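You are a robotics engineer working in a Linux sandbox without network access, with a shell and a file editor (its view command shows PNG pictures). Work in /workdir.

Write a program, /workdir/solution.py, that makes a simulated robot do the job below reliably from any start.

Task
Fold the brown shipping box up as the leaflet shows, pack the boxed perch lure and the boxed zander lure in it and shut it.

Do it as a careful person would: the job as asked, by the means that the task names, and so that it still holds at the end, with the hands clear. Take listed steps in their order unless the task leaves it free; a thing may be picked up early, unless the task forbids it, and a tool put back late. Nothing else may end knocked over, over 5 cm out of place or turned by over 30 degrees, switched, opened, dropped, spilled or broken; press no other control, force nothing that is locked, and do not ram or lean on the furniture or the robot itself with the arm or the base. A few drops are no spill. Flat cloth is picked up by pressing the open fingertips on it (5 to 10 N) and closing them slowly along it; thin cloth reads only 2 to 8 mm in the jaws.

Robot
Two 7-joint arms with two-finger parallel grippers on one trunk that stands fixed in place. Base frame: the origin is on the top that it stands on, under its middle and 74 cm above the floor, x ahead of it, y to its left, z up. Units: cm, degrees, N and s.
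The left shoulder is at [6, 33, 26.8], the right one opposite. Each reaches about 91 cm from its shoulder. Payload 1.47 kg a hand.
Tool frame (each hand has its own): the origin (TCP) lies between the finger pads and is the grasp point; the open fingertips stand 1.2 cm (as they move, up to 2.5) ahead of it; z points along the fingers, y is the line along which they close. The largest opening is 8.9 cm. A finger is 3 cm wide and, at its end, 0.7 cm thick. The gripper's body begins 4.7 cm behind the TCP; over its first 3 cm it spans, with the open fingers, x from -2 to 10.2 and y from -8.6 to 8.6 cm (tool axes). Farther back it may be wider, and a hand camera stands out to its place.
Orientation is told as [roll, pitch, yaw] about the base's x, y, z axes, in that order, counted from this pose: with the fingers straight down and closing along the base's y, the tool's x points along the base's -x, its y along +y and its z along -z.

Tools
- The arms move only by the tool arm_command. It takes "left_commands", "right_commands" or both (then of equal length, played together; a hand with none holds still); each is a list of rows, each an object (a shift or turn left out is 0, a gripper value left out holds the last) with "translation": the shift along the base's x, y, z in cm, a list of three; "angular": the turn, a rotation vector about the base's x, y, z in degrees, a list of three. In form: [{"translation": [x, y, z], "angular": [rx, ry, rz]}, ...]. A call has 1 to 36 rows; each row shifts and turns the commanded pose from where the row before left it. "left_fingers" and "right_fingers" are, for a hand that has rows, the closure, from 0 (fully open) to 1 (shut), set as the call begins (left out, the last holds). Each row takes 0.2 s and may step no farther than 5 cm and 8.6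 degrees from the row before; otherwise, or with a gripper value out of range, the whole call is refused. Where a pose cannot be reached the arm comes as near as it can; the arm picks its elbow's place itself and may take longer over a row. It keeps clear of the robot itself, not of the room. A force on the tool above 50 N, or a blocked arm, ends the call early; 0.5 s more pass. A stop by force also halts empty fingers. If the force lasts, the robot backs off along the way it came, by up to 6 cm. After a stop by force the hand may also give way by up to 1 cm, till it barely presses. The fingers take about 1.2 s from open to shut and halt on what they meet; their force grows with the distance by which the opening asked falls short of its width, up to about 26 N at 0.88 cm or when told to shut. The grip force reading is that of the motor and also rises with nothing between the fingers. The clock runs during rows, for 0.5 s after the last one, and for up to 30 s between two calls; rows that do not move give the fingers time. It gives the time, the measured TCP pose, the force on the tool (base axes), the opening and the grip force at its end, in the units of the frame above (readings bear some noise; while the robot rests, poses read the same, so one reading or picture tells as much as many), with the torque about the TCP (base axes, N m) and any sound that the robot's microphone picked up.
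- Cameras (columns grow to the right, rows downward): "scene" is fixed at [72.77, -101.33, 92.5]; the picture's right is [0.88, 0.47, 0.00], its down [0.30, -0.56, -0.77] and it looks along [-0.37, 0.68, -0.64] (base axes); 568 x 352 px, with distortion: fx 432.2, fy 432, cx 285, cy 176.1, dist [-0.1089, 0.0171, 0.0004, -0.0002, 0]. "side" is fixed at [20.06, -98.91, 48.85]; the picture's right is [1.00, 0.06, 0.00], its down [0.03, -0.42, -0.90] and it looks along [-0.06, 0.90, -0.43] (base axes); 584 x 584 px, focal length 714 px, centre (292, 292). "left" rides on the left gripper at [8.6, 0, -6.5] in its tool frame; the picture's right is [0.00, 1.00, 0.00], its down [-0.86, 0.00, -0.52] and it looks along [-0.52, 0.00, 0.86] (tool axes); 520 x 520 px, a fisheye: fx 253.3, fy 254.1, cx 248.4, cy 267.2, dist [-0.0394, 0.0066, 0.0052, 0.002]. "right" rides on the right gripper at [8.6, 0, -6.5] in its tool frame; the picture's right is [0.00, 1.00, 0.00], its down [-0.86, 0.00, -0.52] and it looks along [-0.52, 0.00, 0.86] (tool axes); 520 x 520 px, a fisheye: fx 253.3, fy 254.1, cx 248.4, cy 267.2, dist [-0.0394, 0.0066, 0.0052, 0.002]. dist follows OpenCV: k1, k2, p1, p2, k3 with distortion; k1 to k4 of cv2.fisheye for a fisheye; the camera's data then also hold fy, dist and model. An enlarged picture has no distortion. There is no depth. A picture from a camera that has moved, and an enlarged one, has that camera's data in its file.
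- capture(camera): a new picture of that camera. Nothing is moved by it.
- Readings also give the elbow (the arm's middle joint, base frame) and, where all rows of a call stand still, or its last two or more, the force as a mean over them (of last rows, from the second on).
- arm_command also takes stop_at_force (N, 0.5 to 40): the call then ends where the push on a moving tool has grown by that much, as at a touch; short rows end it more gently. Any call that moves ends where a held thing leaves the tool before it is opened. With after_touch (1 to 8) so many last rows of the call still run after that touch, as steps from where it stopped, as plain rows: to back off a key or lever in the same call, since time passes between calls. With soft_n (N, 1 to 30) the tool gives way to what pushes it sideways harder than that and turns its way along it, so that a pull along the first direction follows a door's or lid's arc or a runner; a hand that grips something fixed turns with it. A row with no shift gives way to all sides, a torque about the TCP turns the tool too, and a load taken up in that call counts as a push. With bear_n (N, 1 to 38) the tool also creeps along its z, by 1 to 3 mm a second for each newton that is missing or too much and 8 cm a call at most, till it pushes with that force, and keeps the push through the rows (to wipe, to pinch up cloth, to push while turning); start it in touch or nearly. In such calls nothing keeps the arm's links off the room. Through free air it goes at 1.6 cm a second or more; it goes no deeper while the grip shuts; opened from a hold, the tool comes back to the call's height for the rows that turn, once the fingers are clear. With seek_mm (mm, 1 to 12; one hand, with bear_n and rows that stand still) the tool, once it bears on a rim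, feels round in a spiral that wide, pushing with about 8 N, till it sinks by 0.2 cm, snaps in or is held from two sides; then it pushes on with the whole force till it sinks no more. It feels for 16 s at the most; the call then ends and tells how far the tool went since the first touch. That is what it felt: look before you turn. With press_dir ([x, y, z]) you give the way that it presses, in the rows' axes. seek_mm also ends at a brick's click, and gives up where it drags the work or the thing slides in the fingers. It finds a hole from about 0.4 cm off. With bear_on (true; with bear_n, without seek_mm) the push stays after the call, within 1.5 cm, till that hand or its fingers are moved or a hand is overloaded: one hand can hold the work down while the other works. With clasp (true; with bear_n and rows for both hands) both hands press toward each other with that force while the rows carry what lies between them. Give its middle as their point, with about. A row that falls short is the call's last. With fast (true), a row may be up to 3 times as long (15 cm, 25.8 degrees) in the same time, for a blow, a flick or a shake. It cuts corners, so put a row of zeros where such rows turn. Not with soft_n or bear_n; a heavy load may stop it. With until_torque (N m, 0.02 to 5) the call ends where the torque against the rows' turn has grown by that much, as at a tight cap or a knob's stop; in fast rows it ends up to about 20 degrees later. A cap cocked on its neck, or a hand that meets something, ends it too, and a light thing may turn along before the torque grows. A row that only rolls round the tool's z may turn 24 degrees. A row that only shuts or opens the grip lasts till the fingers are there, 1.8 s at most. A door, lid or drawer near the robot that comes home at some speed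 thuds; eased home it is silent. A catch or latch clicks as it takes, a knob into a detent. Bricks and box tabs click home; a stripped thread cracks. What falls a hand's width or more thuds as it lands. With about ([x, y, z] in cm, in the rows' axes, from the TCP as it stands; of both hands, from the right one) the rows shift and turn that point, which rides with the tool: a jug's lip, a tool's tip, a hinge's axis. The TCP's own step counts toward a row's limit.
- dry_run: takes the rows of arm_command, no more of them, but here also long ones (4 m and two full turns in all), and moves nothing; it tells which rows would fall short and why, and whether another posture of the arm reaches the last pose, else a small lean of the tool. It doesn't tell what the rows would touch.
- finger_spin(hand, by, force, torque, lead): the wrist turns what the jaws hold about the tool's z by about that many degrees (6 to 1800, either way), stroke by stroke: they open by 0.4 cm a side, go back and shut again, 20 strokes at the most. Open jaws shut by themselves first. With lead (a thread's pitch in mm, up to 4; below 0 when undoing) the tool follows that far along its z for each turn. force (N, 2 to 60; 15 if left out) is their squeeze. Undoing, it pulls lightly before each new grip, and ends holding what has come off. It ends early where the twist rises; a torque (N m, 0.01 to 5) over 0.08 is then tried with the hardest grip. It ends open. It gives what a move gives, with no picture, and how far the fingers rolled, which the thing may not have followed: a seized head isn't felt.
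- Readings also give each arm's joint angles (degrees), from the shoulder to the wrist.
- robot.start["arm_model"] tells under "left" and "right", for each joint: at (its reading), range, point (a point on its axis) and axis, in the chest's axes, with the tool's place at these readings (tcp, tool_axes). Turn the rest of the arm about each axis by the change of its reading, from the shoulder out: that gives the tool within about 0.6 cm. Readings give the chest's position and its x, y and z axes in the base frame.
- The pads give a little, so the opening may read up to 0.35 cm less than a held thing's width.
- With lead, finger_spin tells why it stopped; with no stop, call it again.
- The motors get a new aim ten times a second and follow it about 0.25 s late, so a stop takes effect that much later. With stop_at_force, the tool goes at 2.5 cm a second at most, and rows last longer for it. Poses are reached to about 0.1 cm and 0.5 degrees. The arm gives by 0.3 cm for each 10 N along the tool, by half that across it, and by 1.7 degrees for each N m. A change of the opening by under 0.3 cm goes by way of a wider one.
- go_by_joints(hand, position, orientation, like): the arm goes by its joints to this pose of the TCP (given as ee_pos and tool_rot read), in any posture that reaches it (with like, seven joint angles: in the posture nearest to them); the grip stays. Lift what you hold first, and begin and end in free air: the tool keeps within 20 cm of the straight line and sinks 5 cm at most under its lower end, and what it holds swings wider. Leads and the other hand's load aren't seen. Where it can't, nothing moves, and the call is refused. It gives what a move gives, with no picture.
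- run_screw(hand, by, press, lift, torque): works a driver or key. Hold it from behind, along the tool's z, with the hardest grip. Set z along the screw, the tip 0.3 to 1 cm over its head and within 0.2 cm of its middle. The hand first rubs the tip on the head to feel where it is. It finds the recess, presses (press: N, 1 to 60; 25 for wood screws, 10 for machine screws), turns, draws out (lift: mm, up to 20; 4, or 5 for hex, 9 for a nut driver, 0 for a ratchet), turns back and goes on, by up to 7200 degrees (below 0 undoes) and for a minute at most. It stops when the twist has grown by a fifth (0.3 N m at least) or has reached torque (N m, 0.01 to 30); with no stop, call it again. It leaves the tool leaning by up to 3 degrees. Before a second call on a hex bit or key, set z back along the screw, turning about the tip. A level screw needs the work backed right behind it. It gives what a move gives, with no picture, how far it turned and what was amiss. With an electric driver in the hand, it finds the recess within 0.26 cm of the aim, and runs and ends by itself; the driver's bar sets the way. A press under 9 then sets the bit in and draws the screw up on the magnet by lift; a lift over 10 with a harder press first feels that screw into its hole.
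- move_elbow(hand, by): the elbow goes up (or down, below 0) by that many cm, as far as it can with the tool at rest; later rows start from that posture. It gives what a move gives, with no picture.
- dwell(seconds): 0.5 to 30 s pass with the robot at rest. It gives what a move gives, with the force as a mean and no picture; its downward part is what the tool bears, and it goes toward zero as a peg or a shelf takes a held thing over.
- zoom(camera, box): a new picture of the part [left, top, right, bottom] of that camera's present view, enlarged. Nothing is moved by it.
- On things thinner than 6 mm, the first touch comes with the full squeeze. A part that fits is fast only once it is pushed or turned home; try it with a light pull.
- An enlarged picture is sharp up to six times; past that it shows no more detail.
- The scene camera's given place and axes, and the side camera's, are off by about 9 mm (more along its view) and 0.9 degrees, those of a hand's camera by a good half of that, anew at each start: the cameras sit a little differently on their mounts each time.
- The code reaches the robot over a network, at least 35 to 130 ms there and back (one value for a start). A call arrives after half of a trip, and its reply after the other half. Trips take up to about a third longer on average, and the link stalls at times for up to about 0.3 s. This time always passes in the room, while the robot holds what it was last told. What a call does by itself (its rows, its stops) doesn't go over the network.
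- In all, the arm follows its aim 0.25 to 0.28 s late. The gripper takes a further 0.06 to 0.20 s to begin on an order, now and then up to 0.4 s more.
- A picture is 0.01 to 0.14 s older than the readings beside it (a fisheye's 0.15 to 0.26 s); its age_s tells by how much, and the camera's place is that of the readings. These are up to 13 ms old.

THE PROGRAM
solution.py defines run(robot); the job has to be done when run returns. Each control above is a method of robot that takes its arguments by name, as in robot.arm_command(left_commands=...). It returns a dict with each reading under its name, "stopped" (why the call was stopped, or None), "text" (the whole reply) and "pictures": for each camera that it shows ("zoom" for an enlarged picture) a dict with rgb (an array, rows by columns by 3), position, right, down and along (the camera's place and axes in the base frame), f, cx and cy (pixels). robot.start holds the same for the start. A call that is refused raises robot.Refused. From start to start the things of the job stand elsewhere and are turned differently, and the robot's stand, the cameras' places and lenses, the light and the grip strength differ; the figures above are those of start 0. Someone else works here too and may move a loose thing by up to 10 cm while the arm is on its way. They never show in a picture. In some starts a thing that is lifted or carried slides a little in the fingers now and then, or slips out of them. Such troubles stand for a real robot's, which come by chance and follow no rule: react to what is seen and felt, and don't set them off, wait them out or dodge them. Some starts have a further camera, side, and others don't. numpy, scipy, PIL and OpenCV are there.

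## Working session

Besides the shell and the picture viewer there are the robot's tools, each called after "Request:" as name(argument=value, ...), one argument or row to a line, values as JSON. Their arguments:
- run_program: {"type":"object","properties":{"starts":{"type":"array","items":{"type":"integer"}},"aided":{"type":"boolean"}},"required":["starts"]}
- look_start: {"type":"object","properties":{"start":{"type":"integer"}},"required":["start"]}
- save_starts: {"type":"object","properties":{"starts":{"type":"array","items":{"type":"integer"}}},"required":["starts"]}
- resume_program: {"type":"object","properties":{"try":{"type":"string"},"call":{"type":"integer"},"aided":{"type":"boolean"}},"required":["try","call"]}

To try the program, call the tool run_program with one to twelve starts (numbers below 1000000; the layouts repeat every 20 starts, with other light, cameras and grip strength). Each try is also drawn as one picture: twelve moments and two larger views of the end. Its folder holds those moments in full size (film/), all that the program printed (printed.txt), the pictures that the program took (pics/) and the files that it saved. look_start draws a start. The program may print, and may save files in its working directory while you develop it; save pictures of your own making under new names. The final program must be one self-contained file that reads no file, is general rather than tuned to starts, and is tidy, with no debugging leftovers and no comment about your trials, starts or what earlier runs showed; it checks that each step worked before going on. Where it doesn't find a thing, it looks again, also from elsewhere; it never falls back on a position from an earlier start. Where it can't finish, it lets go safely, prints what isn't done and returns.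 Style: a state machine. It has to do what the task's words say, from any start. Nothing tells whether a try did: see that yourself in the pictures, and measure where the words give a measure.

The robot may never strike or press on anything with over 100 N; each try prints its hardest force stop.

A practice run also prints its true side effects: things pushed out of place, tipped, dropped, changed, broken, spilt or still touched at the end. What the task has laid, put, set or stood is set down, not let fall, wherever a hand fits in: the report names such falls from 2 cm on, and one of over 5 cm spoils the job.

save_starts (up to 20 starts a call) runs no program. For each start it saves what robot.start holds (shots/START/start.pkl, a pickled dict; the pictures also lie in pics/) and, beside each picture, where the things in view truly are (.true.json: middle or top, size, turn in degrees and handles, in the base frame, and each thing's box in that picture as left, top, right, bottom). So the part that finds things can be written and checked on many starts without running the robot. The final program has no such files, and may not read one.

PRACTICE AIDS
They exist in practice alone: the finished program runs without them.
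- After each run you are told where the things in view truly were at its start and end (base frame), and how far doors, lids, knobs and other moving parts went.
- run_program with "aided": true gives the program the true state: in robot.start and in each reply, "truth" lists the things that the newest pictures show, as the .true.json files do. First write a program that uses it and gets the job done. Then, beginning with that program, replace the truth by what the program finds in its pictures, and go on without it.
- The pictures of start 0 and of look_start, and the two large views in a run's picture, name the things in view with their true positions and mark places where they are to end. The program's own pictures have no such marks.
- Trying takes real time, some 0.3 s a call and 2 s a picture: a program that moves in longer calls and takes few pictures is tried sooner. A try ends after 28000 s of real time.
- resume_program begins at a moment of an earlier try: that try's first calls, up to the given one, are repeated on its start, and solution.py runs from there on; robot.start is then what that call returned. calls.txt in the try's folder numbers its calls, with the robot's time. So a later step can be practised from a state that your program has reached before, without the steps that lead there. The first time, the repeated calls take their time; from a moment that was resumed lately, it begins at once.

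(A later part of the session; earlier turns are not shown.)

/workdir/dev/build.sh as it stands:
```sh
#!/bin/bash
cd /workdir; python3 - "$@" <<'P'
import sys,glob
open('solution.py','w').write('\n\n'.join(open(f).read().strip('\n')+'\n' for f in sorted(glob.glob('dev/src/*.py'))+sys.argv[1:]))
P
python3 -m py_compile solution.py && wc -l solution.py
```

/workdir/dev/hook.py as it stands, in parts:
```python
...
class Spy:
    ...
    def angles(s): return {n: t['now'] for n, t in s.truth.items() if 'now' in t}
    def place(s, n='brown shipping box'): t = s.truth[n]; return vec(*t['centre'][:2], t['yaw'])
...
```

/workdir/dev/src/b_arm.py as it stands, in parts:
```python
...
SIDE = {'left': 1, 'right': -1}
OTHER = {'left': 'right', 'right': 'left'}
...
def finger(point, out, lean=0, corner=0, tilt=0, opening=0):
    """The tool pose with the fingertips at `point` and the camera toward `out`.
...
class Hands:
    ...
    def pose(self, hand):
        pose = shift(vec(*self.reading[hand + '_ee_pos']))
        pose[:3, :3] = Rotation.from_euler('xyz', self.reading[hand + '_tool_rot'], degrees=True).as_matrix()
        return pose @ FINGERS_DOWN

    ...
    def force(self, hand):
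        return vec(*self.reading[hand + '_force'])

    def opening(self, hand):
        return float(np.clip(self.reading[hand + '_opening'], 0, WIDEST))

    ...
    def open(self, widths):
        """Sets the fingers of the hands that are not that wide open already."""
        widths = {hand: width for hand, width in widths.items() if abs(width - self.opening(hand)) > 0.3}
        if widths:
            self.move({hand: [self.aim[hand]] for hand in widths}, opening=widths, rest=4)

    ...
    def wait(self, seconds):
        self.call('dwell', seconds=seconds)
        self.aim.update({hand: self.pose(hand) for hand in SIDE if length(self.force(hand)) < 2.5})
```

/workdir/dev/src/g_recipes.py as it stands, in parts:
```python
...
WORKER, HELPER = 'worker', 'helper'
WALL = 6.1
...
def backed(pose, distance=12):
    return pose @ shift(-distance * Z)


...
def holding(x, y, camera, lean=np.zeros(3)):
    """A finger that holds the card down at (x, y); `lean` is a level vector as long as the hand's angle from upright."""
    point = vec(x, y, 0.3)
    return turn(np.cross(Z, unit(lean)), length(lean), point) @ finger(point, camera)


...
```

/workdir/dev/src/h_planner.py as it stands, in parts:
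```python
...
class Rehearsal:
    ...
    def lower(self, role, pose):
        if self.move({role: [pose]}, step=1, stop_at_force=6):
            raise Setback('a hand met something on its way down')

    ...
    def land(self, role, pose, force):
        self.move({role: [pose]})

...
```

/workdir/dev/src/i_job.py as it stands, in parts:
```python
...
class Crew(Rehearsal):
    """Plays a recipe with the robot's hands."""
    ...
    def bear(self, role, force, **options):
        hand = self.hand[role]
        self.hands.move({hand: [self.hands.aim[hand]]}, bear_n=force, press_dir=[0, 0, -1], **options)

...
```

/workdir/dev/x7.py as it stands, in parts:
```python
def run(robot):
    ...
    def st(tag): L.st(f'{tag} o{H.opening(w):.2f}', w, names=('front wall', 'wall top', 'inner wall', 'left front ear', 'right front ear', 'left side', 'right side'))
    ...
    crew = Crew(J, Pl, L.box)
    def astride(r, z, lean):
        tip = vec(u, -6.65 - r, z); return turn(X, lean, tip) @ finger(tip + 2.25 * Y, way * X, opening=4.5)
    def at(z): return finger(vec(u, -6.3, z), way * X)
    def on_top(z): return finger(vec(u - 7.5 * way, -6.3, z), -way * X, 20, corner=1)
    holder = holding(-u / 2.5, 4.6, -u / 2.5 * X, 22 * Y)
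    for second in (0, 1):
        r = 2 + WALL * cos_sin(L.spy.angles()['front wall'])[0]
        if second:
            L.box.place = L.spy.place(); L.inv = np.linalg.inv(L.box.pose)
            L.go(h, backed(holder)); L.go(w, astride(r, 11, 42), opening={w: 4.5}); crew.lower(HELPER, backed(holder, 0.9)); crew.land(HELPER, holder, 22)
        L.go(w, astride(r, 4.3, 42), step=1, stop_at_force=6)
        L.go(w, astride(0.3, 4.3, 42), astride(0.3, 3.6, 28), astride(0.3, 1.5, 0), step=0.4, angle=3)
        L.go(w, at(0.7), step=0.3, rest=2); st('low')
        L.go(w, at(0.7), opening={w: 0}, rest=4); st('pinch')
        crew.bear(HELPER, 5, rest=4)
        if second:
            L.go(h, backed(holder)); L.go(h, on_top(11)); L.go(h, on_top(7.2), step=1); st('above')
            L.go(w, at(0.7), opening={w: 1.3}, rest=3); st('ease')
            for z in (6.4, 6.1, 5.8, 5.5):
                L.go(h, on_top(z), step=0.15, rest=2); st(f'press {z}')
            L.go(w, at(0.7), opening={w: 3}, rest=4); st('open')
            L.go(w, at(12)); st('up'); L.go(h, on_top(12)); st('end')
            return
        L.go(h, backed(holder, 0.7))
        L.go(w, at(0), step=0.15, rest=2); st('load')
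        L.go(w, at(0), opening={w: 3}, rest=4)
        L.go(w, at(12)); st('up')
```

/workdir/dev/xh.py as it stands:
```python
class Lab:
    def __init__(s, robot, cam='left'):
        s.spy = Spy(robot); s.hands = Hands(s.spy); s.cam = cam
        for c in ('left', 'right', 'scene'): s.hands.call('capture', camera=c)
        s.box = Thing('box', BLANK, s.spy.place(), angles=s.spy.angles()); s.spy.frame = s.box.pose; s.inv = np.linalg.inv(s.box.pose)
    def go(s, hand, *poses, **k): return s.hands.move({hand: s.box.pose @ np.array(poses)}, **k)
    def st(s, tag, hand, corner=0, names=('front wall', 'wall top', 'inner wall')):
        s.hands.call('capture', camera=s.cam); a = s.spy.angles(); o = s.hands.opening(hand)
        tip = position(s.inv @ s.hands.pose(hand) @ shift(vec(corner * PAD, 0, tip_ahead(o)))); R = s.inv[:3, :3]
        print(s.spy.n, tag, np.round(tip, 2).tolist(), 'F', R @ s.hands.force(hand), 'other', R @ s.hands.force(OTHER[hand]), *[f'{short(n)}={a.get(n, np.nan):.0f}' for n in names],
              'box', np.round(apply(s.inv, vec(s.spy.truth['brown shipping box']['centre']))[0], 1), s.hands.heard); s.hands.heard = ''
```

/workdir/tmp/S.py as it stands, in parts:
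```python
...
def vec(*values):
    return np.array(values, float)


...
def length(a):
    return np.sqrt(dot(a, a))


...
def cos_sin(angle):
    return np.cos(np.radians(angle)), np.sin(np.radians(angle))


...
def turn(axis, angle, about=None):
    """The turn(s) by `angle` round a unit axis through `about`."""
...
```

```bash
cd /workdir; ls runs | tail -3; sed -n 215,330p dev/src/h_planner.py; tail -4 runs/078_start1000/log.txt | cut -c1-700
```

```text
076_start1000
077_start1000
078_start1000
                room = np.minimum(room[:, None], own)
                if others is not None:
                    a, b, n = np.nonzero(room > best[live])
                    room[a, b, n] = np.minimum(room[a, b, n], mutual_room(others[a, n], balls[b, n], True).min(-1))
                room = room.max(0)
            best[live] = np.maximum(best[live], room.max(0))
        known[new] = best * (best > ENOUGH)
        return known[numbers]

    def box_room(self, box, places):
        """How clear the box is of everything at each place, and how far its flat parts reach under the robot's feet."""
        local, poses = box.shape.surface(box.angles, 3.5)[0], placed(places)
        points, now = apply(poses, local), apply(box.pose, local)
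        posts = on_map(self.posts, points)
        room = np.min([on_map(np.minimum(self.room.tall, self.room.low), points) - 1.5,
                       np.where(local[:, 2] > 1, posts - 2, 9),
                       on_map(self.room.walls, points) - min(on_map(self.room.walls, now).min(), 2)], (0, 2))
        support = self.support(poses, [(0, 7, 0), (-3, -2, 0), (3, -2, 0)]) - 1
        return np.minimum(room, support), np.maximum(0.5 - posts.min(1), 0)

    def suits(self, step, box, places):
        """Whether at each place the step has not failed twice and the panels that it raises are free of the robot's feet.

        The open lid must also leave a hand room at the board.
        """
        before, after = (BLANK.surface(angles, 3.5)[0] for angles in (box.angles, {**box.angles, **step.leaves}))
        raised = np.concatenate([before, after])[np.tile(length(after - before) > 1, 2)]
        free = on_map(self.posts, apply(placed(places), raised)).min(-1, initial=9) > 1
        if step.lure:
            free &= on_map(self.room.low, apply(placed(places), before[before[:, 2] > 5])).min(-1) > 3.5
        near = [(length((places - place)[..., :2]) < radius) & (np.abs(wrap((places - place)[..., 2])) < 4 * radius)
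                for name, place, radius in self.failed if name == step.name]
        return free & (np.sum(near, 0) < 2)

    def gains(self, stages, box, numbers, needed):
        """For these places of the grid, how many of the next steps seem to fit there, with a little extra for spare room."""
        gain, live = np.zeros(len(numbers)), np.arange(len(numbers))
        for stage in stages:
            rooms = np.zeros((len(stage), len(live)))
            for room, step in zip(rooms, stage):
                suited = self.suits(step, box, self.places[numbers[live]])
                room[suited] = self.estimate(step.name, step.recipes, box, numbers[live[suited]], step.hands)
            gain[live] += ((rooms > needed) * (0.55 + 0.15 * rooms)).sum(0)
            live = live[(rooms > needed).all(0)]
            box = box.changed(**{panel: angle for step in stage for panel, angle in step.leaves.items()})
            if not len(live):
                break
        return gain

    def relocation(self, stages, box, needed):
        """A plan that takes the box toward a place fit for the next steps, where it ends and whether that is the goal."""
        grips = handles(box)
        if not grips and np.abs(wrap(self.places[:, 2] - box.place[2])).min() > 2:
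            self.lay_grid(box.place[2])
        places = self.places
        start = np.argmin(length(wrap(places - box.place)))
        room, under = self.box_room(box, places)
        passable = room > min(room[start], 0) - 0.3
        if grips:
            passable[passable] = np.max([self.estimate(panel, [partial(stand_by, pose=grip) for grip in poses], box,
                                                       np.flatnonzero(passable))
                                         for panel, poses in grips.items()], 0) > 0
        else:
            passable &= places[:, 2] == places[start, 2]
        toll = 1 + np.maximum(3 - room, 0) ** 2 / 2 + under
        passable[start] = True
        costs, _ = cheapest_ways(places, np.where(passable, toll, np.inf), start)
        goals = np.flatnonzero(np.isfinite(costs) & (room > 0) & (length(wrap(places - box.place)) > 1))
        gains = self.gains(stages, box, goals, needed + 0.3)
        order = np.argsort(0.006 * costs[goals] + 0.3 * under[goals] - gains - 100 * (gains > 0))
        for goal in goals[order][:min(40, (gains > 0).sum())]:
            if not any(self.plan(step, box.changed(places[goal]), max(needed, 0.5)) for step in stages[0]):
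                continue
            for _ in range(4):
                costs, before = cheapest_ways(places, np.where(passable, toll, np.inf), start)
                if not np.isfinite(costs[goal]):
                    break
                way = [goal]
                while way[0] != start and before[way[0]] != start:
                    way.insert(0, before[way[0]])
                longest = len(way) if grips else min(len(way), 4)
                for count in sorted({math.ceil(longest * share) for share in (1, 0.8, 0.6, 0.45, 0.3, 0.15)}, reverse=True):
                    plan = self.cast(self.shoves(box, places[way[:count]], grips), box)
                    if plan:
                        return plan, places[way[count - 1]], count == len(way)
                passable[way[0]] = way[0] == start
        return None

    @staticmethod
    def shoves(box, places, grips):
        """The recipes that take the box through these places."""
        way = np.linalg.inv(box.pose) @ placed(places)
        if grips:
            return [partial(slide_box, grip=grip, way=way) for poses in grips.values() for grip in poses]
        offset = position(way[-1])
        slip = offset * (1 / DRAG_SHARE - 1)
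        spots = block(range(-12, 13, 4), range(-16, 25, 4), [0.3])
        pads = spots[:, None, None] + np.multiply.outer((-0.5, 0, 0.5), slip)[:, None] + block((-2.2, 2.2), (-2.2, 2.2), [0])
        spots = spots[np.any([BLANK.covers(i, pads, 0.4) for i in range(len(BLANK.names))], 0).all((1, 2))]
        handiest = np.argsort(length(apply(box.pose, spots + offset / 2) - 26 * X))[:6]
        return [partial(drag_blank, press=finger(spot - slip / 2, out), offset=offset)
                for spot in spots[handiest] for out in (X, Y, -X, -Y)]


def cheapest_ways(places, toll, start):
    """Dijkstra's search over a grid of places that wraps round in yaw; a toll per place weighs the way through it."""
    shape = [len(np.unique(axis)) for axis in places.T]
    numbers = np.pad(np.arange(len(places)).reshape(shape), ((1, 1), (1, 1), (0, 0)), mode='edge')
    here = np.arange(len(places))
    pairs = np.unique(np.concatenate([np.column_stack([here, np.roll(numbers, step, (0, 1, 2))[1:-1, 1:-1].ravel()])
                                      for step in itertools.product((-1, 0, 1), repeat=3)]), axis=0)
    a, b = pairs[np.isfinite(toll[pairs]).all(1) & (pairs[:, 0] != pairs[:, 1])].T
    weights = length(wrap(places[a] - places[b]) * (1, 1, 0.2)) * (toll[a] + toll[b]) / 2
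    return dijkstra(sparse.csr_matrix((weights, (a, b)), (len(places),) * 2), indices=start, return_predecessors=True)
 27   656 arm  l tip[-0.8  2.9  0.3] F[-2.6  2.7 23.2] o0.0 r* tip[ 2.5 -8.6  0.6] F[ 1.4 -8.4 -0.4] o0.9  
 29   657 arm bear_n=5  l* tip[-1.   3.2  0.4] F[ 0.7 -1.8  5.1] o0.0  
 30   659 arm  l* tip[-1.   7.6 11. ] F[-0.4  0.1  0. ] o0.0  
 31   661 arm  l* tip[-2.3  0.7 11. ] F[-0.3 -0.2 -1. ] o0.0 DEV47 q[ -64  -40  123  102   39   45 -126] mutual14.2  left hand out of reach, approached as far as the arm can: row 3 (row 3: the arm would meet the other arm; short by 0.9 cm and 2.0 degrees) 
```

```bash
cd /workdir; python3 - <<'E'
s=open('dev/x7.py').read()
i=s.index("        crew.bear(HELPER, 5, rest=4)\n        if second:"); j=s.index("        L.go(h, backed(holder, 0.7))")
s=s[:i]+"""        if second:
            def tilted(z, lean): return finger(vec(u, -6.3, z), way * X, -lean, corner=-1)
            L.go(w, at(0.7), opening={w: 1.3}, rest=3); st('ease')
            L.go(w, tilted(1.9, 38), step=0.4, angle=3, rest=2); st('tilted')
            for z in (1.5, 1.2, .9, .6, .3, 0):
                L.go(w, tilted(z, 38), step=0.15, rest=2); st(f'press {z}')
                if length(H.force(w)) > 30: break
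            L.go(w, tilted(z, 38), opening={w: 3}, rest=4); st('open')
            L.go(w, tilted(1.9, 38), at(3), at(12), step=1.5); st('up')
            return
        crew.bear(HELPER, 5, rest=4)
"""+s[j:]
open('dev/x7.py','w').write(s)
E
dev/build.sh dev/hook.py dev/xh.py dev/x7.py
```

```text
2359 solution.py
```

Request:
resume_program(
  try="071_start1000",
  call=299,
  aided=true,
)

```text
start 1000: the program crashed; ended at 677 s after 47 calls; force stops 0; side effects: lure box is still touched; lure box inner is still touched; picture: runs/079_start1000/film.png
truly, at the start (base frame, cm): brown shipping box middle [17.8, -16.6, 0.2], turned 180.0 degrees; boxed perch lure middle [24.7, 21.2, 1.9], turned 1.0 degrees; brown shipping box inside top [17.8, -16.7, 0.3], turned 180.0 degrees; boxed zander lure middle [24.5, 29.8, 1.9], turned 1.0 degrees; brown shipping box left side middle [30.2, -16.6, 0.2], turned to -0.0 degrees (shut 90.0, open 0.0); brown shipping box left front ear middle [30.3, -7.3, 0.2], turned to -0.0 degrees (shut 90.0, open 0.0); order board middle [24.6, 29.0, 0.6], turned 1.0 degrees; brown shipping box left back ear middle [30.2, -25.9, 0.2], turned to 0.0 degrees (shut 90.0, open 0.0); boxed roach lure middle [24.4, 38.4, 1.9], turned 1.0 degrees; brown shipping box front wall middle [17.8, -6.8, 0.2], turned to -0.0 degrees (shut 90.0, open 0.0); brown shipping box left lid wing middle [28.9, -35.8, 0.2], turned to 0.0 degrees (shut 90.0, open 0.0); brown shipping box wall top middle [17.8, -3.5, 0.2], turned to 0.0 degrees (shut 90.0, open 0.0); brown shipping box inner wall middle [17.8, -0.1, 0.2], turned to 0.0 degrees (shut 90.0, open 0.0); brown shipping box back wall middle [17.8, -26.3, 0.2], turned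 to -0.0 degrees (shut 90.0, open 0.0); brown shipping box lid middle [17.7, -35.5, 0.2], turned to -0.0 degrees (shut 90.0, open 0.0)
truly, at the end (base frame, cm): brown shipping box middle [33.9, -26.4, 0.1], turned 9.0 degrees; boxed perch lure middle [24.7, 21.2, 1.9], turned 1.0 degrees; brown shipping box inside top [33.9, -26.2, 0.3], turned 9.0 degrees; boxed zander lure middle [24.5, 29.8, 1.9], turned 1.0 degrees; brown shipping box wall top middle [35.0, -32.8, 6.5], turned to 55.7 degrees (shut 90.0, open 0.0); brown shipping box inner wall middle [34.8, -31.4, 3.8], turned to 103.6 degrees (shut 90.0, open 0.0); brown shipping box front wall middle [35.0, -33.0, 3.2], turned to 88.8 degrees (shut 90.0, open 0.0); brown shipping box back wall middle [32.3, -16.8, 0.2], turned to 0.2 degrees (shut 90.0, open 0.0); brown shipping box right front ear middle [41.4, -31.6, 3.3], turned to 89.5 degrees (shut 90.0, open 0.0); brown shipping box left back ear middle [26.4, -21.1, 3.3], turned to 87.4 degrees (shut 90.0, open 0.0); brown shipping box right back ear middle [39.3, -18.9, 3.3], turned to 85.3 degrees (shut 90.0, open 0.0); brown shipping box left front ear middle [28.5, -33.7, 3.3], turned to 89.5 degrees (shut 90.0, open 0.0); brown shipping box right side middle [43.3, -24.9, 3.2], turned to 88.1 degrees (shut 90.0, open 0.0); brown shipping box left side middle [24.5, -28.0, 3.2], turned to 88.0 degrees (shut 90.0, open 0.0); brown shipping box lid middle [30.8, -7.7, 0.2], turned to -0.2 degrees (shut 90.0, open 0.0); brown shipping box left lid wing middle [19.8, -9.3, 0.2], turned to 0.4 degrees (shut 90.0, open 0.0)
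truly, parts that move: brown shipping box left side turns from 90 (shut) to 0 (open) degrees: -0 at the start, -0 to 88.3 on the way, 88 at the end; brown shipping box left front ear turns from 90 (shut) to 0 (open) degrees: -0 at the start, -0 to 90 on the way, 89.5 at the end; brown shipping box left back ear turns from 90 (shut) to 0 (open) degrees: 0 at the start, 0 to 87.7 on the way, 87.4 at the end; brown shipping box front wall turns from 90 (shut) to 0 (open) degrees: -0 at the start, -0 to 90.4 on the way, 88.8 at the end; brown shipping box left lid wing turns from 90 (shut) to 0 (open) degrees: 0 at the start, 0 to 0.4 on the way, 0.4 at the end; brown shipping box wall top turns from 90 (shut) to 0 (open) degrees: 0 at the start, 0 to 70.3 on the way, 55.7 at the end; brown shipping box inner wall turns from 90 (shut) to 0 (open) degrees: 0 at the start, 0 to 120 on the way, 103.6 at the end; brown shipping box back wall turns from 90 (shut) to 0 (open) degrees: -0 at the start, -0.2 to 1.4 on the way, 0.2 at the end
 o3.00 [2.43, -6.48, 11.93] F [-0.3  0.7 -0.6] other [-0.4  0.7  0.6] fw=51 wt=38 iw=67 lfe=87 rfe=88 ls=85 rs=86 box [-0.1 -1.7  0.2] 
26 low o4.56 [2.44, -6.34, 0.78] F [ 0.3  3.8 -2.3] other [-1.5  2.5 20. ] fw=89 wt=51 iw=104 lfe=90 rfe=90 ls=86 rs=86 box [ 0.1 -0.5  0.1] 
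28 pinch o1.00 [2.53, -6.86, 0.61] F [ 0.5 -8.3  0.7] other [-1.9  4.  22.4] fw=90 wt=60 iw=120 lfe=90 rfe=90 ls=88 rs=88 box [ 0.2 -0.5  0.3] 
30 ease o1.35 [2.55, -6.84, 0.63] F [-0.2  2.1 -0.2] other [-1.7  3.4 22.2] fw=90 wt=59 iw=118 lfe=90 rfe=90 ls=88 rs=88 box [ 0.2 -0.5  0.1] 
32 tilted o1.41 [3.53, -6.55, 2.71] F [-3.7 -2.2 -2.4] other [-0.9  2.9 23. ] fw=90 wt=57 iw=117 lfe=90 rfe=90 ls=88 rs=88 box [ 0.4 -0.5  0.2] 
34 press 1.5 o1.41 [3.64, -6.58, 2.53] F [-5.  -2.9  0.7] other [-0.2  2.8 21.4] fw=90 wt=57 iw=116 lfe=90 rfe=90 ls=88 rs=88 box [ 0.4 -0.5  0.1] 
36 press 1.2 o1.35 [3.77, -6.57, 2.35] F [-2.1 -3.1  3.8] other [-0.1  2.  21.4] fw=90 wt=59 iw=116 lfe=90 rfe=90 ls=88 rs=88 box [ 0.4 -0.5  0.1] 
38 press 0.9 o1.39 [3.84, -6.57, 2.17] F [-2.2 -3.2  6.8] other [ 0.2  2.2 21.4] fw=90 wt=59 iw=115 lfe=90 rfe=90 ls=88 rs=88 box [ 0.4 -0.5  0.1] 
40 press 0.6 o1.39 [3.83, -6.57, 2.07] F [-4.1 -3.6 15.2] other [ 0.2  2.8 20.7] fw=90 wt=65 iw=110 lfe=90 rfe=90 ls=88 rs=88 box [ 0.4 -0.5  0.1] 
42 press 0.3 o1.39 [3.82, -6.57, 1.96] F [-6.2 -1.8 23. ] other [-0.2  1.9 20.8] fw=90 wt=70 iw=105 lfe=90 rfe=90 ls=88 rs=88 box [ 0.4 -0.5  0.1] 
44 press 0 o1.39 [3.81, -6.57, 1.9] F [-9.5 -1.5 33.2] other [-0.1  2.  20.8] fw=90 wt=70 iw=105 lfe=90 rfe=90 ls=88 rs=88 box [ 0.4 -0.5  0.1] 
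46 open o3.05 [3.78, -6.6, 2.03] F [-0.  -0.3  3.1] other [-0.1  1.8 21.6] fw=90 wt=62 iw=104 lfe=90 rfe=90 ls=88 rs=88 box [ 0.4 -0.5  0.1] 
Traceback (most recent call last):
  File "solution.py", line 2353, in run
    L.go(w, tilted(1.9, 38), at(3), at(12), step=1.5); st('up')
    ~~~~^^^^^^^^^^^^^^^^^^^^^^^^^^^^^^^^^^^^^^^^^^^^^
  File "solution.py", line 2316, in go
    def go(s, hand, *poses, **k): return s.hands.move({hand: s.box.pose @ np.array(poses)}, **k)
                                         ~~~~~~~~~~~~^^^^^^^^^^^^^^^^^^^^^^^^^^^^^^^^^^^^^^^^^^^
  File "solution.py", line 393, in move
    raise OutOfReach(ways)
<run_path>.OutOfReach: the right arm cannot go there
```

```bash
cd /workdir; tail -1 runs/079_start1000/log.txt | cut -c1-500; grep " arm " runs/079_start1000/log.txt | tail -12 | cut -c1-260; python3 - <<'E'
s=open('dev/x7.py').read()
i=s.index("            for z in (1.5, 1.2"); j=s.index("            return\n")
s=s[:i]+"""            L.go(w, tilted(0.45, 38), step=0.15, rest=2); st('load')
            for z in (0.45, 0.2, -0.1):
                L.go(w, tilted(z, 38), step=0.15, rest=2); st(f'press {z}')
                L.go(w, tilted(z, 38), opening={w: 0}, rest=4); st('shut')
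                L.go(w, tilted(z, 38), opening={w: 1.5}, rest=4); st('ease')
                if length(H.force(w)) > 32: break
            L.go(w, tilted(z, 38), opening={w: 3}, rest=4); st('open')
            L.go(w, backed(tilted(z, 38), 10), step=1.5); st('up')
"""+s[j:]
s=s.replace("L.go(w, at(0.7), step=0.3, rest=2); st('low')","L.go(w, at(0.7), step=0.3, rest=2)").replace("; st('load')\n        L.go(w, at(0), op","\n        L.go(w, at(0), op")
open('dev/x7.py','w').write(s)
E
dev/build.sh dev/hook.py dev/xh.py dev/x7.py
```

```text
 47   677 arm  l tip[-0.7  2.9  0.3] F[ 1.1  0.  20.6] o0.0 r* tip[ 3.1 -8.1  2.8] F[ 1.5  0.9 -0.2] o3.0 DEV114 q[  9  -9  10 167  91  -2 -81] mutual6.4  right hand out of reach, approached as far as the arm can: row 5 (row 5: the arm can't take that pose from this posture; short by 0.1 cm and 7.0 degre 
 25   654 arm  l tip[-0.9  2.9  0.3] F[-1.5  2.5 20. ] o0.0 r* tip[ 2.2 -8.1  0.8] F[ 0.4  3.8 -2.3] o4.6  
 27   656 arm  l tip[-0.8  2.9  0.3] F[-1.8  4.1 22.4] o0.0 r* tip[ 2.3 -8.6  0.6] F[ 0.4 -8.3  0.7] o1.0  
 29   658 arm  l tip[-0.8  2.9  0.3] F[-1.6  3.4 22.2] o0.0 r* tip[ 2.3 -8.6  0.6] F[-0.1  2.1 -0.2] o1.4  
 31   663 arm  l tip[-0.7  2.9  0.3] F[-0.8  2.9 23. ] o0.0 r* tip[ 3.3 -8.3  2.7] F[-3.7 -2.1 -2.4] o1.4 DEV155 q[ -29  -14   38  168  153   16 -149] mutual8.8  
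 33   665 arm  l tip[-0.7  2.9  0.3] F[-0.1  2.8 21.4] o0.0 r* tip[ 3.4 -8.4  2.5] F[-5.1 -2.8  0.7] o1.4  
 35   666 arm  l tip[-0.7  2.9  0.3] F[-0.   2.  21.4] o0.0 r* tip[ 3.6 -8.3  2.4] F[-2.2 -3.1  3.8] o1.4  
 37   668 arm  l tip[-0.7  2.9  0.3] F[ 0.3  2.2 21.4] o0.0 r* tip[ 3.6 -8.3  2.2] F[-2.3 -3.2  6.8] o1.4  
 39   669 arm  l tip[-0.7  2.9  0.3] F[ 0.3  2.8 20.7] o0.0 r* tip[ 3.6 -8.3  2.1] F[-4.2 -3.5 15.2] o1.4  
 41   670 arm  l tip[-0.7  2.9  0.3] F[-0.2  1.9 20.8] o0.0 r* tip[ 3.6 -8.3  2. ] F[-6.2 -1.7 23. ] o1.4  
 43   672 arm  l tip[-0.7  2.9  0.3] F[-0.   2.  20.8] o0.0 r* tip[ 3.6 -8.3  1.9] F[-9.5 -1.4 33.2] o1.4  
 45   675 arm  l tip[-0.7  2.9  0.3] F[-0.1  1.8 21.6] o0.0 r* tip[ 3.6 -8.4  2. ] F[-0.1 -0.3  3.1] o3.0  
 47   677 arm  l tip[-0.7  2.9  0.3] F[ 1.1  0.  20.6] o0.0 r* tip[ 3.1 -8.1  2.8] F[ 1.5  0.9 -0.2] o3.0 DEV114 q[  9  -9  10 167  91  -2 -81] mutual6.4  right hand out of reach, approached as far as the arm can: row 5 (row 5: the arm can't take that pose fro
2362 solution.py
```

Request:
resume_program(
  try="071_start1000",
  call=299,
  aided=true,
)

```text
start 1000: the program crashed; ended at 683 s after 44 calls; force stops 1, the hardest at 54 N; side effects: lure box is still touched; lure box front is still touched; lure box roll is still touched; lure box inner is still touched; picture: runs/080_start1000/film.png
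truly, at the start (base frame, cm): brown shipping box middle [17.8, -16.6, 0.2], turned 180.0 degrees; boxed perch lure middle [24.7, 21.2, 1.9], turned 1.0 degrees; brown shipping box inside top [17.8, -16.7, 0.3], turned 180.0 degrees; boxed zander lure middle [24.5, 29.8, 1.9], turned 1.0 degrees; brown shipping box left side middle [30.2, -16.6, 0.2], turned to -0.0 degrees (shut 90.0, open 0.0); brown shipping box left front ear middle [30.3, -7.3, 0.2], turned to -0.0 degrees (shut 90.0, open 0.0); order board middle [24.6, 29.0, 0.6], turned 1.0 degrees; brown shipping box left back ear middle [30.2, -25.9, 0.2], turned to 0.0 degrees (shut 90.0, open 0.0); boxed roach lure middle [24.4, 38.4, 1.9], turned 1.0 degrees; brown shipping box front wall middle [17.8, -6.8, 0.2], turned to -0.0 degrees (shut 90.0, open 0.0); brown shipping box left lid wing middle [28.9, -35.8, 0.2], turned to 0.0 degrees (shut 90.0, open 0.0); brown shipping box wall top middle [17.8, -3.5, 0.2], turned to 0.0 degrees (shut 90.0, open 0.0); brown shipping box inner wall middle [17.8, -0.1, 0.2], turned to 0.0 degrees (shut 90.0, open 0.0); brown shipping box back wall middle [17.8, -26.3, 0.2], turned to -0.0 degrees (shut 90.0, open 0.0); brown shipping box lid middle [17.7, -35.5, 0.2], turned to -0.0 degrees (shut 90.0, open 0.0)
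truly, at the end (base frame, cm): brown shipping box middle [34.1, -26.6, 0.2], turned 10.0 degrees; boxed perch lure middle [24.7, 21.2, 1.9], turned 1.0 degrees; brown shipping box inside top [34.1, -26.4, 0.3], turned 10.0 degrees; boxed zander lure middle [24.5, 29.8, 1.9], turned 1.0 degrees; brown shipping box inner wall middle [35.1, -32.2, 3.5], turned to 107.3 degrees (shut 90.0, open 0.0); brown shipping box front wall middle [35.2, -33.2, 3.2], turned to 89.9 degrees (shut 90.0, open 0.0); brown shipping box wall top middle [35.2, -32.9, 6.4], turned to 65.9 degrees (shut 90.0, open 0.0); brown shipping box back wall middle [32.5, -17.0, 0.2], turned to 0.0 degrees (shut 90.0, open 0.0); brown shipping box right front ear middle [41.6, -31.8, 3.3], turned to 89.6 degrees (shut 90.0, open 0.0); brown shipping box left back ear middle [26.6, -21.3, 3.3], turned to 87.3 degrees (shut 90.0, open 0.0); brown shipping box right back ear middle [39.5, -19.0, 3.3], turned to 85.2 degrees (shut 90.0, open 0.0); brown shipping box left front ear middle [28.7, -34.0, 3.3], turned to 89.6 degrees (shut 90.0, open 0.0); brown shipping box right side middle [43.5, -25.0, 3.2], turned to 88.2 degrees (shut 90.0, open 0.0); brown shipping box left side middle [24.8, -28.2, 3.2], turned to 88.2 degrees (shut 90.0, open 0.0); brown shipping box lid middle [31.0, -7.9, 0.2], turned to -0.0 degrees (shut 90.0, open 0.0); brown shipping box left lid wing middle [19.9, -9.5, 0.2], turned to 0.3 degrees (shut 90.0, open 0.0)
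truly, parts that move: brown shipping box left side turns from 90 (shut) to 0 (open) degrees: -0 at the start, -0 to 88.4 on the way, 88.2 at the end; brown shipping box left front ear turns from 90 (shut) to 0 (open) degrees: -0 at the start, -0 to 90.6 on the way, 89.6 at the end; brown shipping box left back ear turns from 90 (shut) to 0 (open) degrees: 0 at the start, 0 to 87.7 on the way, 87.3 at the end; brown shipping box front wall turns from 90 (shut) to 0 (open) degrees: -0 at the start, -0 to 90.4 on the way, 89.9 at the end; brown shipping box left lid wing turns from 90 (shut) to 0 (open) degrees: 0 at the start, 0 to 0.3 on the way, 0.3 at the end; brown shipping box wall top turns from 90 (shut) to 0 (open) degrees: 0 at the start, 0 to 70.9 on the way, 65.9 at the end; brown shipping box inner wall turns from 90 (shut) to 0 (open) degrees: 0 at the start, 0 to 120.5 on the way, 107.3 at the end; brown shipping box back wall turns from 90 (shut) to 0 (open) degrees: -0 at the start, -0.2 to 1.5 on the way, 0 at the end
=88 box [-0.  -0.2  0.2] 
14 up o3.00 [2.46, -6.44, 11.9] F [-0.2  0.6 -0.5] other [-0.4 -0.4  0. ] fw=52 wt=38 iw=68 lfe=87 rfe=88 ls=85 rs=86 box [ 0.  -1.6  0.2] 
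25 pinch o0.96 [2.67, -6.91, 0.62] F [ 2.  -8.9 -3.7] other [-1.6  3.6 23.5] fw=90 wt=59 iw=120 lfe=90 rfe=90 ls=88 rs=88 box [ 0.2 -0.5  0.3] 
27 ease o1.37 [2.67, -6.89, 0.57] F [ 0.   2.1 -0.3] other [-1.7  2.6 21.9] fw=90 wt=59 iw=118 lfe=90 rfe=90 ls=88 rs=88 box [ 0.2 -0.5  0.1] 
29 tilted o1.46 [3.65, -6.6, 2.7] F [-2.7 -2.5 -2.5] other [ 0.4  2.4 22.1] fw=90 wt=57 iw=116 lfe=90 rfe=90 ls=88 rs=88 box [ 0.4 -0.6  0.3] 
31 load o1.48 [3.89, -6.62, 1.97] F [-8.8 -1.6 25.4] other [-0.8  3.  22. ] fw=90 wt=70 iw=104 lfe=90 rfe=90 ls=88 rs=88 box [ 0.4 -0.6  0.1] 
33 press 0.45 o1.48 [3.9, -6.62, 1.96] F [-8.7 -1.3 26.3] other [-1.2  1.7 20.4] fw=90 wt=70 iw=104 lfe=90 rfe=90 ls=88 rs=88 box [ 0.4 -0.6  0.1] 
35 shut o1.22 [3.91, -6.79, 1.93] F [-4.9 -5.1 21.1] other [-1.4  2.3 22.2] fw=90 wt=70 iw=108 lfe=90 rfe=90 ls=88 rs=88 box [ 0.4 -0.6  0.1] 
37 ease o1.50 [3.9, -6.88, 1.98] F [-2.9 -0.2  3.5] other [ 0.7  2.7 22.1] fw=90 wt=67 iw=109 lfe=90 rfe=90 ls=88 rs=88 box [ 0.4 -0.6  0.1] 
39 press 0.2 o1.49 [3.89, -6.76, 1.86] F [-10.1  -2.8  33.7] other [ 0.3  1.9 21.4] fw=90 wt=69 iw=107 lfe=90 rfe=90 ls=88 rs=88 box [ 0.4 -0.6  0.1] 
41 shut o0.98 [3.92, -6.86, 1.83] F [-6.3 -6.8 28.8] other [-0.5  1.9 22.2] fw=90 wt=71 iw=109 lfe=90 rfe=90 ls=88 rs=88 box [ 0.4 -0.6  0.1] 
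43 ease o1.55 [3.88, -6.9, 1.88] F [-1.1 -1.4  2.8] other [-0.9  2.2 21.8] fw=90 wt=70 iw=109 lfe=90 rfe=90 ls=88 rs=88 box [ 0.4 -0.6  0.1] 
Traceback (most recent call last):
  File "solution.py", line 2351, in run
    L.go(w, tilted(z, 38), step=0.15, rest=2); st(f'press {z}')
    ~~~~^^^^^^^^^^^^^^^^^^^^^^^^^^^^^^^^^^^^^
  File "solution.py", line 2316, in go
    def go(s, hand, *poses, **k): return s.hands.move({hand: s.box.pose @ np.array(poses)}, **k)
                                         ~~~~~~~~~~~~^^^^^^^^^^^^^^^^^^^^^^^^^^^^^^^^^^^^^^^^^^^
  File "solution.py", line 400, in move
    raise Setback(reply['stopped'])
<run_path>.Setback: stopped in row 3 (right hand): the force on the tool passed its limit at 54 N (the readings are from after the stop); the commanded pose is now the measured one
```

```bash
cd /workdir; cat > dev/x7.py <<'E'
def run(robot):
    L = Lab(robot); H = L.hands; w = max(SIDE, key=H.opening); h = OTHER[w]; L.cam = h
    P = L.inv @ H.pose(w); way = np.sign(P[0, 0]); u = 2.5 * np.sign(P[0, 3]); H.shut[w] = False
    def st(tag): L.st(f'{tag} o{H.opening(w):.2f}', w, names=('front wall', 'wall top', 'inner wall', 'left front ear', 'left side'))
    class J: hands = H
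    class Pl: hands = (w, h)
    crew = Crew(J, Pl, L.box)
    def astride(r, z, lean):
        tip = vec(u, -6.65 - r, z); return turn(X, lean, tip) @ finger(tip + 2.25 * Y, way * X, opening=4.5)
    def at(z): return finger(vec(u, -6.3, z), way * X)
    def tilted(z, lean=38): return finger(vec(u, -6.3, z), way * X, -lean, corner=-1)
    holder = holding(-u / 2.5, 4.6, -u / 2.5 * X, 22 * Y)
    for second in (0, 1):
        r = 2 + WALL * cos_sin(L.spy.angles()['front wall'])[0]
        if second:
            L.box.place = L.spy.place(); L.inv = np.linalg.inv(L.box.pose)
            L.go(h, backed(holder)); L.go(w, finger(vec(2, -10, 14), X), finger(vec(1, -10, 14), -Y), finger(vec(0, -10, 14), -X), opening={w: 4.5})
            way, u = -1, -2.5
            L.go(w, astride(r, 11, 42)); crew.lower(HELPER, backed(holder, 0.9)); crew.land(HELPER, holder, 22)
        L.go(w, astride(r, 4.3, 42), step=1, stop_at_force=6)
        L.go(w, astride(0.3, 4.3, 42), astride(0.3, 3.6, 28), astride(0.3, 1.5, 0), step=0.4, angle=3)
        if second:
            L.go(w, at(1.5), tilted(1.9), step=0.4, angle=3, rest=2); st('tilted')
            for z in (.9, .6, .3, 0):
                L.go(w, tilted(z), step=0.15, rest=2); st(f'press {z}')
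                if length(H.force(w)) > 26: break
            H.wait(4); st('wait')
            L.go(w, tilted(1.9), at(1.5), step=0.4, angle=3)
        L.go(w, at(0.7), step=0.3, rest=2); second and st('low')
        L.go(w, at(0.7), opening={w: 0}, rest=4); second and st('pinch')
        for _ in range(8):
            if H.opening(w) > 1.3: H.wait(1.5)
        crew.bear(HELPER, 5, rest=4)
        L.go(h, backed(holder, 0.7))
        L.go(w, at(0), step=0.15, rest=2); second and st('load')
        L.go(w, at(0), opening={w: 3}, rest=4)
        L.go(w, at(12)); st('up')
    L.go(w, at(12), opening={w: 0}, rest=3); L.go(w, at(7))
    L.go(w, at(5.8), step=0.15, rest=3); st('press')
    L.go(w, at(13)); st('end')
E
dev/build.sh dev/hook.py dev/xh.py dev/x7.py
```

```text
2363 solution.py
```

Request:
resume_program(
  try="071_start1000",
  call=299,
  aided=true,
)

```text
start 1000: the program ran to its end; ended at 697 s after 51 calls; force stops 0; side effects: none; picture: runs/081_start1000/film.png
truly, at the start (base frame, cm): brown shipping box middle [17.8, -16.6, 0.2], turned 180.0 degrees; boxed perch lure middle [24.7, 21.2, 1.9], turned 1.0 degrees; brown shipping box inside top [17.8, -16.7, 0.3], turned 180.0 degrees; boxed zander lure middle [24.5, 29.8, 1.9], turned 1.0 degrees; brown shipping box left side middle [30.2, -16.6, 0.2], turned to -0.0 degrees (shut 90.0, open 0.0); brown shipping box left front ear middle [30.3, -7.3, 0.2], turned to -0.0 degrees (shut 90.0, open 0.0); order board middle [24.6, 29.0, 0.6], turned 1.0 degrees; brown shipping box left back ear middle [30.2, -25.9, 0.2], turned to 0.0 degrees (shut 90.0, open 0.0); boxed roach lure middle [24.4, 38.4, 1.9], turned 1.0 degrees; brown shipping box front wall middle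 [17.8, -6.8, 0.2], turned to -0.0 degrees (shut 90.0, open 0.0); brown shipping box left lid wing middle [28.9, -35.8, 0.2], turned to 0.0 degrees (shut 90.0, open 0.0); brown shipping box wall top middle [17.8, -3.5, 0.2], turned to 0.0 degrees (shut 90.0, open 0.0); brown shipping box inner wall middle [17.8, -0.1, 0.2], turned to 0.0 degrees (shut 90.0, open 0.0); brown shipping box back wall middle [17.8, -26.3, 0.2], turned to -0.0 degrees (shut 90.0, open 0.0); brown shipping box lid middle [17.7, -35.5, 0.2], turned to -0.0 degrees (shut 90.0, open 0.0)
truly, at the end (base frame, cm): brown shipping box middle [33.8, -27.6, 0.2], turned 9.0 degrees; boxed perch lure middle [24.7, 21.2, 1.9], turned 1.0 degrees; brown shipping box inside top [33.8, -27.4, 0.3], turned 9.0 degrees; boxed zander lure middle [24.5, 29.8, 1.9], turned 1.0 degrees; brown shipping box back wall middle [32.2, -18.0, 0.2], turned to 0.0 degrees (shut 90.0, open 0.0); brown shipping box left back ear middle [26.1, -22.3, 3.4], turned to 87.2 degrees (shut 90.0, open 0.0); brown shipping box right back ear middle [39.3, -20.0, 3.4], turned to 85.1 degrees (shut 90.0, open 0.0); brown shipping box inner wall middle [35.0, -35.2, 6.7], turned to 67.4 degrees (shut 90.0, open 0.0); brown shipping box left side middle [24.3, -29.1, 3.2], turned to 85.3 degrees (shut 90.0, open 0.0); brown shipping box lid middle [30.7, -8.9, 0.2], turned to -0.0 degrees (shut 90.0, open 0.0); brown shipping box wall top middle [35.5, -38.0, 5.2], turned to 40.3 degrees (shut 90.0, open 0.0); brown shipping box left front ear middle [28.2, -35.1, 3.4], turned to 86.7 degrees (shut 90.0, open 0.0); brown shipping box right side middle [43.3, -26.0, 3.2], turned to 86.2 degrees (shut 90.0, open 0.0); brown shipping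 box front wall middle [35.2, -36.1, 2.5], turned to 50.7 degrees (shut 90.0, open 0.0); brown shipping box right front ear middle [41.4, -32.9, 3.4], turned to 87.8 degrees (shut 90.0, open 0.0); brown shipping box left lid wing middle [19.7, -10.4, 0.2], turned to 0.3 degrees (shut 90.0, open 0.0)
truly, parts that move: brown shipping box left side turns from 90 (shut) to 0 (open) degrees: -0 at the start, -0 to 90.2 on the way, 85.3 at the end; brown shipping box left front ear turns from 90 (shut) to 0 (open) degrees: -0 at the start, -0 to 92.6 on the way, 86.7 at the end; brown shipping box left back ear turns from 90 (shut) to 0 (open) degrees: 0 at the start, 0 to 87.7 on the way, 87.2 at the end; brown shipping box front wall turns from 90 (shut) to 0 (open) degrees: -0 at the start, -0 to 90.2 on the way, 50.7 at the end; brown shipping box left lid wing turns from 90 (shut) to 0 (open) degrees: 0 at the start, 0 to 0.3 on the way, 0.3 at the end; brown shipping box wall top turns from 90 (shut) to 0 (open) degrees: 0 at the start, 0 to 78.8 on the way, 40.3 at the end; brown shipping box inner wall turns from 90 (shut) to 0 (open) degrees: 0 at the start, 0 to 115.4 on the way, 67.4 at the end; brown shipping box back wall turns from 90 (shut) to 0 (open) degrees: -0 at the start, -0.1 to 1.4 on the way, 0 at the end
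13 up o2.98 [2.5, -6.48, 11.95] F [ 0.7 -0.6 -0.6] other [ 0.7  0.5 -0.6] fw=52 wt=38 iw=67 lfe=87 ls=85 box [ 0.  -1.7  0.2] 
25 tilted o4.56 [-3.64, -6.35, 2.84] F [ 0.9  0.9 -0.3] other [-1.3  2.3 21.5] fw=89 wt=50 iw=100 lfe=90 ls=86 box [ 0.2 -0.6  0.1] 
27 press 0.9 o4.51 [-3.52, -6.41, 2.17] F [-3.9  1.6 14.5] other [-1.4  0.7 20.8] fw=89 wt=55 iw=99 lfe=90 ls=87 box [ 0.2 -0.6  0.1] 
29 press 0.6 o4.51 [-3.46, -6.37, 2.01] F [-6.2  2.6 21.6] other [-2.1  1.5 21.5] fw=89 wt=66 iw=89 lfe=89 ls=87 box [ 0.2 -0.6  0.1] 
31 press 0.3 o4.51 [-3.39, -6.34, 1.88] F [-8.2  2.4 30.4] other [-2.4  0.3 20.8] fw=88 wt=71 iw=83 lfe=89 ls=88 box [ 0.3 -0.7  0.1] 
33 wait o4.51 [-3.34, -6.34, 1.83] F [-6.3  2.9 26.1] other [-1.4 -0.6 21.3] fw=88 wt=79 iw=76 lfe=90 ls=88 box [ 0.3 -0.7  0.1] 
36 low o4.51 [-2.45, -6.33, 0.73] F [0.6 0.5 0.4] other [-0.6 -0.7 21.7] fw=88 wt=61 iw=94 lfe=89 ls=88 box [ 0.3 -0.8  0.1] 
38 pinch o0.93 [-2.49, -6.74, 0.6] F [ 0.6 -9.1 -0.2] other [-1.1  4.5 22.6] fw=90 wt=66 iw=114 lfe=90 ls=88 box [ 0.2 -0.4  0.3] 
42 load o0.93 [-2.33, -6.34, 0.31] F [-2.  -1.2 10.9] other [ 0.6 -0.4  1.4] fw=90 wt=67 iw=113 lfe=90 ls=88 box [0.4 0.  0.2] 
45 up o3.02 [-2.43, -6.31, 11.84] F [-0.2  0.5 -0.3] other [ 0.2 -0.1  0.5] fw=52 wt=43 iw=67 lfe=87 ls=85 box [ 0.1 -1.4  0.2] 
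49 press o0.02 [-2.26, -6.33, 6.57] F [-4.5  0.4 20. ] other [ 0.2 -0.3 -0.1] fw=51 wt=40 iw=81 lfe=93 ls=90 box [ 0.2 -1.7  0.2] 
51 end o0.02 [-2.51, -6.24, 12.92] F [ 0.2 -0.   0.2] other [-0.3 -0.9  0.4] fw=51 wt=40 iw=67 lfe=87 ls=85 box [ 0.  -1.6  0.2]
```

```bash
cd /workdir; python3 - <<'E'
s=open('dev/x7.py').read()
i=s.index("            for z in (.9, .6"); j=s.index("            L.go(w, tilted(1.9), at(1.5), step=0.4, angle=3)")
s=s[:i]+"""            L.go(w, tilted(0.9), step=0.15, rest=2); st('touch')
            for _ in range(3):
                crew.bear(WORKER, 34, rest=30); st('bear')
"""+s[j:]
open('dev/x7.py','w').write(s)
E
dev/build.sh dev/hook.py dev/xh.py dev/x7.py
```

```text
2362 solution.py
```

Request:
resume_program(
  try="071_start1000",
  call=299,
  aided=true,
)

```text
start 1000: the program ran to its end; ended at 709 s after 50 calls; force stops 0; side effects: lure box is still touched; picture: runs/082_start1000/film.png
truly, at the start (base frame, cm): brown shipping box middle [17.8, -16.6, 0.2], turned 180.0 degrees; boxed perch lure middle [24.7, 21.2, 1.9], turned 1.0 degrees; brown shipping box inside top [17.8, -16.7, 0.3], turned 180.0 degrees; boxed zander lure middle [24.5, 29.8, 1.9], turned 1.0 degrees; brown shipping box left side middle [30.2, -16.6, 0.2], turned to -0.0 degrees (shut 90.0, open 0.0); brown shipping box left front ear middle [30.3, -7.3, 0.2], turned to -0.0 degrees (shut 90.0, open 0.0); order board middle [24.6, 29.0, 0.6], turned 1.0 degrees; brown shipping box left back ear middle [30.2, -25.9, 0.2], turned to 0.0 degrees (shut 90.0, open 0.0); boxed roach lure middle [24.4, 38.4, 1.9], turned 1.0 degrees; brown shipping box front wall middle [17.8, -6.8, 0.2], turned to -0.0 degrees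 (shut 90.0, open 0.0); brown shipping box left lid wing middle [28.9, -35.8, 0.2], turned to 0.0 degrees (shut 90.0, open 0.0); brown shipping box wall top middle [17.8, -3.5, 0.2], turned to 0.0 degrees (shut 90.0, open 0.0); brown shipping box inner wall middle [17.8, -0.1, 0.2], turned to 0.0 degrees (shut 90.0, open 0.0); brown shipping box back wall middle [17.8, -26.3, 0.2], turned to -0.0 degrees (shut 90.0, open 0.0); brown shipping box lid middle [17.7, -35.5, 0.2], turned to -0.0 degrees (shut 90.0, open 0.0)
truly, at the end (base frame, cm): brown shipping box middle [34.1, -26.0, 0.2], turned 8.0 degrees; boxed perch lure middle [24.7, 21.2, 1.9], turned 1.0 degrees; brown shipping box inside top [34.1, -25.9, 0.3], turned 8.0 degrees; boxed zander lure middle [24.5, 29.8, 1.9], turned 1.0 degrees; brown shipping box left back ear middle [26.7, -20.6, 3.2], turned to 87.3 degrees (shut 90.0, open 0.0); brown shipping box back wall middle [32.7, -16.4, 0.2], turned to -0.0 degrees (shut 90.0, open 0.0); brown shipping box right back ear middle [39.6, -18.6, 3.2], turned to 85.2 degrees (shut 90.0, open 0.0); brown shipping box wall top middle [35.0, -32.3, 6.3], turned to 89.7 degrees (shut 90.0, open 0.0); brown shipping box left side middle [24.7, -27.4, 3.2], turned to 89.2 degrees (shut 90.0, open 0.0); brown shipping box left front ear middle [28.6, -33.2, 3.2], turned to 89.6 degrees (shut 90.0, open 0.0); brown shipping box inner wall middle [34.9, -31.9, 3.2], turned to 89.6 degrees (shut 90.0, open 0.0); brown shipping box front wall middle [35.0, -32.6, 3.2], turned to 89.5 degrees (shut 90.0, open 0.0); brown shipping box right side middle [43.4, -24.7, 3.2], turned to 89.2 degrees (shut 90.0, open 0.0); brown shipping box lid middle [31.4, -7.3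, 0.2], turned to 0.0 degrees (shut 90.0, open 0.0); brown shipping box right front ear middle [41.4, -31.4, 3.2], turned to 89.6 degrees (shut 90.0, open 0.0); brown shipping box left lid wing middle [20.3, -8.6, 0.2], turned to 0.4 degrees (shut 90.0, open 0.0)
truly, parts that move: brown shipping box left side turns from 90 (shut) to 0 (open) degrees: -0 at the start, -0 to 89.4 on the way, 89.2 at the end; brown shipping box left front ear turns from 90 (shut) to 0 (open) degrees: -0 at the start, -0 to 89.8 on the way, 89.6 at the end; brown shipping box left back ear turns from 90 (shut) to 0 (open) degrees: 0 at the start, 0 to 87.7 on the way, 87.3 at the end; brown shipping box front wall turns from 90 (shut) to 0 (open) degrees: -0 at the start, -0 to 90.3 on the way, 89.5 at the end; brown shipping box left lid wing turns from 90 (shut) to 0 (open) degrees: 0 at the start, 0 to 0.4 on the way, 0.4 at the end; brown shipping box wall top turns from 90 (shut) to 0 (open) degrees: 0 at the start, 0 to 92.5 on the way, 89.7 at the end; brown shipping box inner wall turns from 90 (shut) to 0 (open) degrees: 0 at the start, 0 to 116.1 on the way, 89.6 at the end; brown shipping box back wall turns from 90 (shut) to 0 (open) degrees: -0 at the start, -0.2 to 0.5 on the way, -0 at the end
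13 up o2.99 [2.46, -6.48, 11.89] F [0.4 1.  0.4] other [-0.2 -0.5  0. ] fw=52 wt=38 iw=68 lfe=87 ls=85 box [ 0.  -1.7  0.2] 
24 tilted o4.50 [-3.58, -6.48, 2.84] F [-0.1  1.2 -0.9] other [-1.7  4.1 22.7] fw=89 wt=51 iw=103 lfe=90 ls=87 box [ 0.1 -0.4  0.1] 
26 touch o4.50 [-3.44, -6.46, 2.16] F [-5.   4.7 13.8] other [-2.   3.6 22.6] fw=89 wt=56 iw=101 lfe=90 ls=87 box [ 0.1 -0.4  0.1] 
28 bear o4.50 [-3.17, -6.41, 1.62] F [-9.1  6.1 36.7] other [-1.5  2.5 22.1] fw=89 wt=88 iw=70 lfe=90 ls=89 box [ 0.2 -0.5  0.1] 
30 bear o4.50 [-3.15, -6.45, 1.64] F [-6.4  2.9 32.2] other [-1.4  1.2 20.3] fw=89 wt=92 iw=66 lfe=90 ls=89 box [ 0.2 -0.5  0.1] 
32 bear o4.50 [-3.1, -6.46, 1.62] F [-5.1  5.4 31.3] other [-0.1  1.1 20.3] fw=89 wt=92 iw=65 lfe=90 ls=89 box [ 0.3 -0.6  0.1] 
35 low o4.57 [-2.92, -6.25, 0.31] F [-2.7  1.1  7.8] other [-0.1  0.4 20.5] fw=88 wt=68 iw=88 lfe=90 ls=88 box [ 0.3 -0.6  0.1] 
37 pinch o0.96 [-2.77, -6.83, 0.31] F [ -4.3 -13.7  12.8] other [-0.7  1.9 22.4] fw=90 wt=71 iw=110 lfe=90 ls=88 box [ 0.3 -0.5  0.1] 
41 load o0.91 [-2.69, -6.45, 0.28] F [-12.3  -2.5  36.6] other [-0.3 -0.5  0.6] fw=90 wt=71 iw=109 lfe=90 ls=88 box [ 0.4 -0.2  0.2] 
44 up o3.05 [-2.97, -6.4, 11.42] F [ 0.1 -0.2 -0.4] other [ 0.3 -0.2  0.2] fw=90 wt=72 iw=107 lfe=90 ls=88 box [ 0.4 -0.2  0.2] 
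48 press o0.00 [-2.67, -6.38, 6.36] F [-14.1   1.5  35.3] other [ 0.   0.1 -0.2] fw=90 wt=90 iw=90 lfe=90 ls=89 box [ 0.6 -0.1  0.2] click, click
50 end o0.00 [-2.93, -6.29, 12.36] F [-0.2 -0.5 -0.6] other [ 0.4 -0.8 -0.1] fw=90 wt=90 iw=90 lfe=90 ls=89 box [ 0.6 -0.1  0.2]
```

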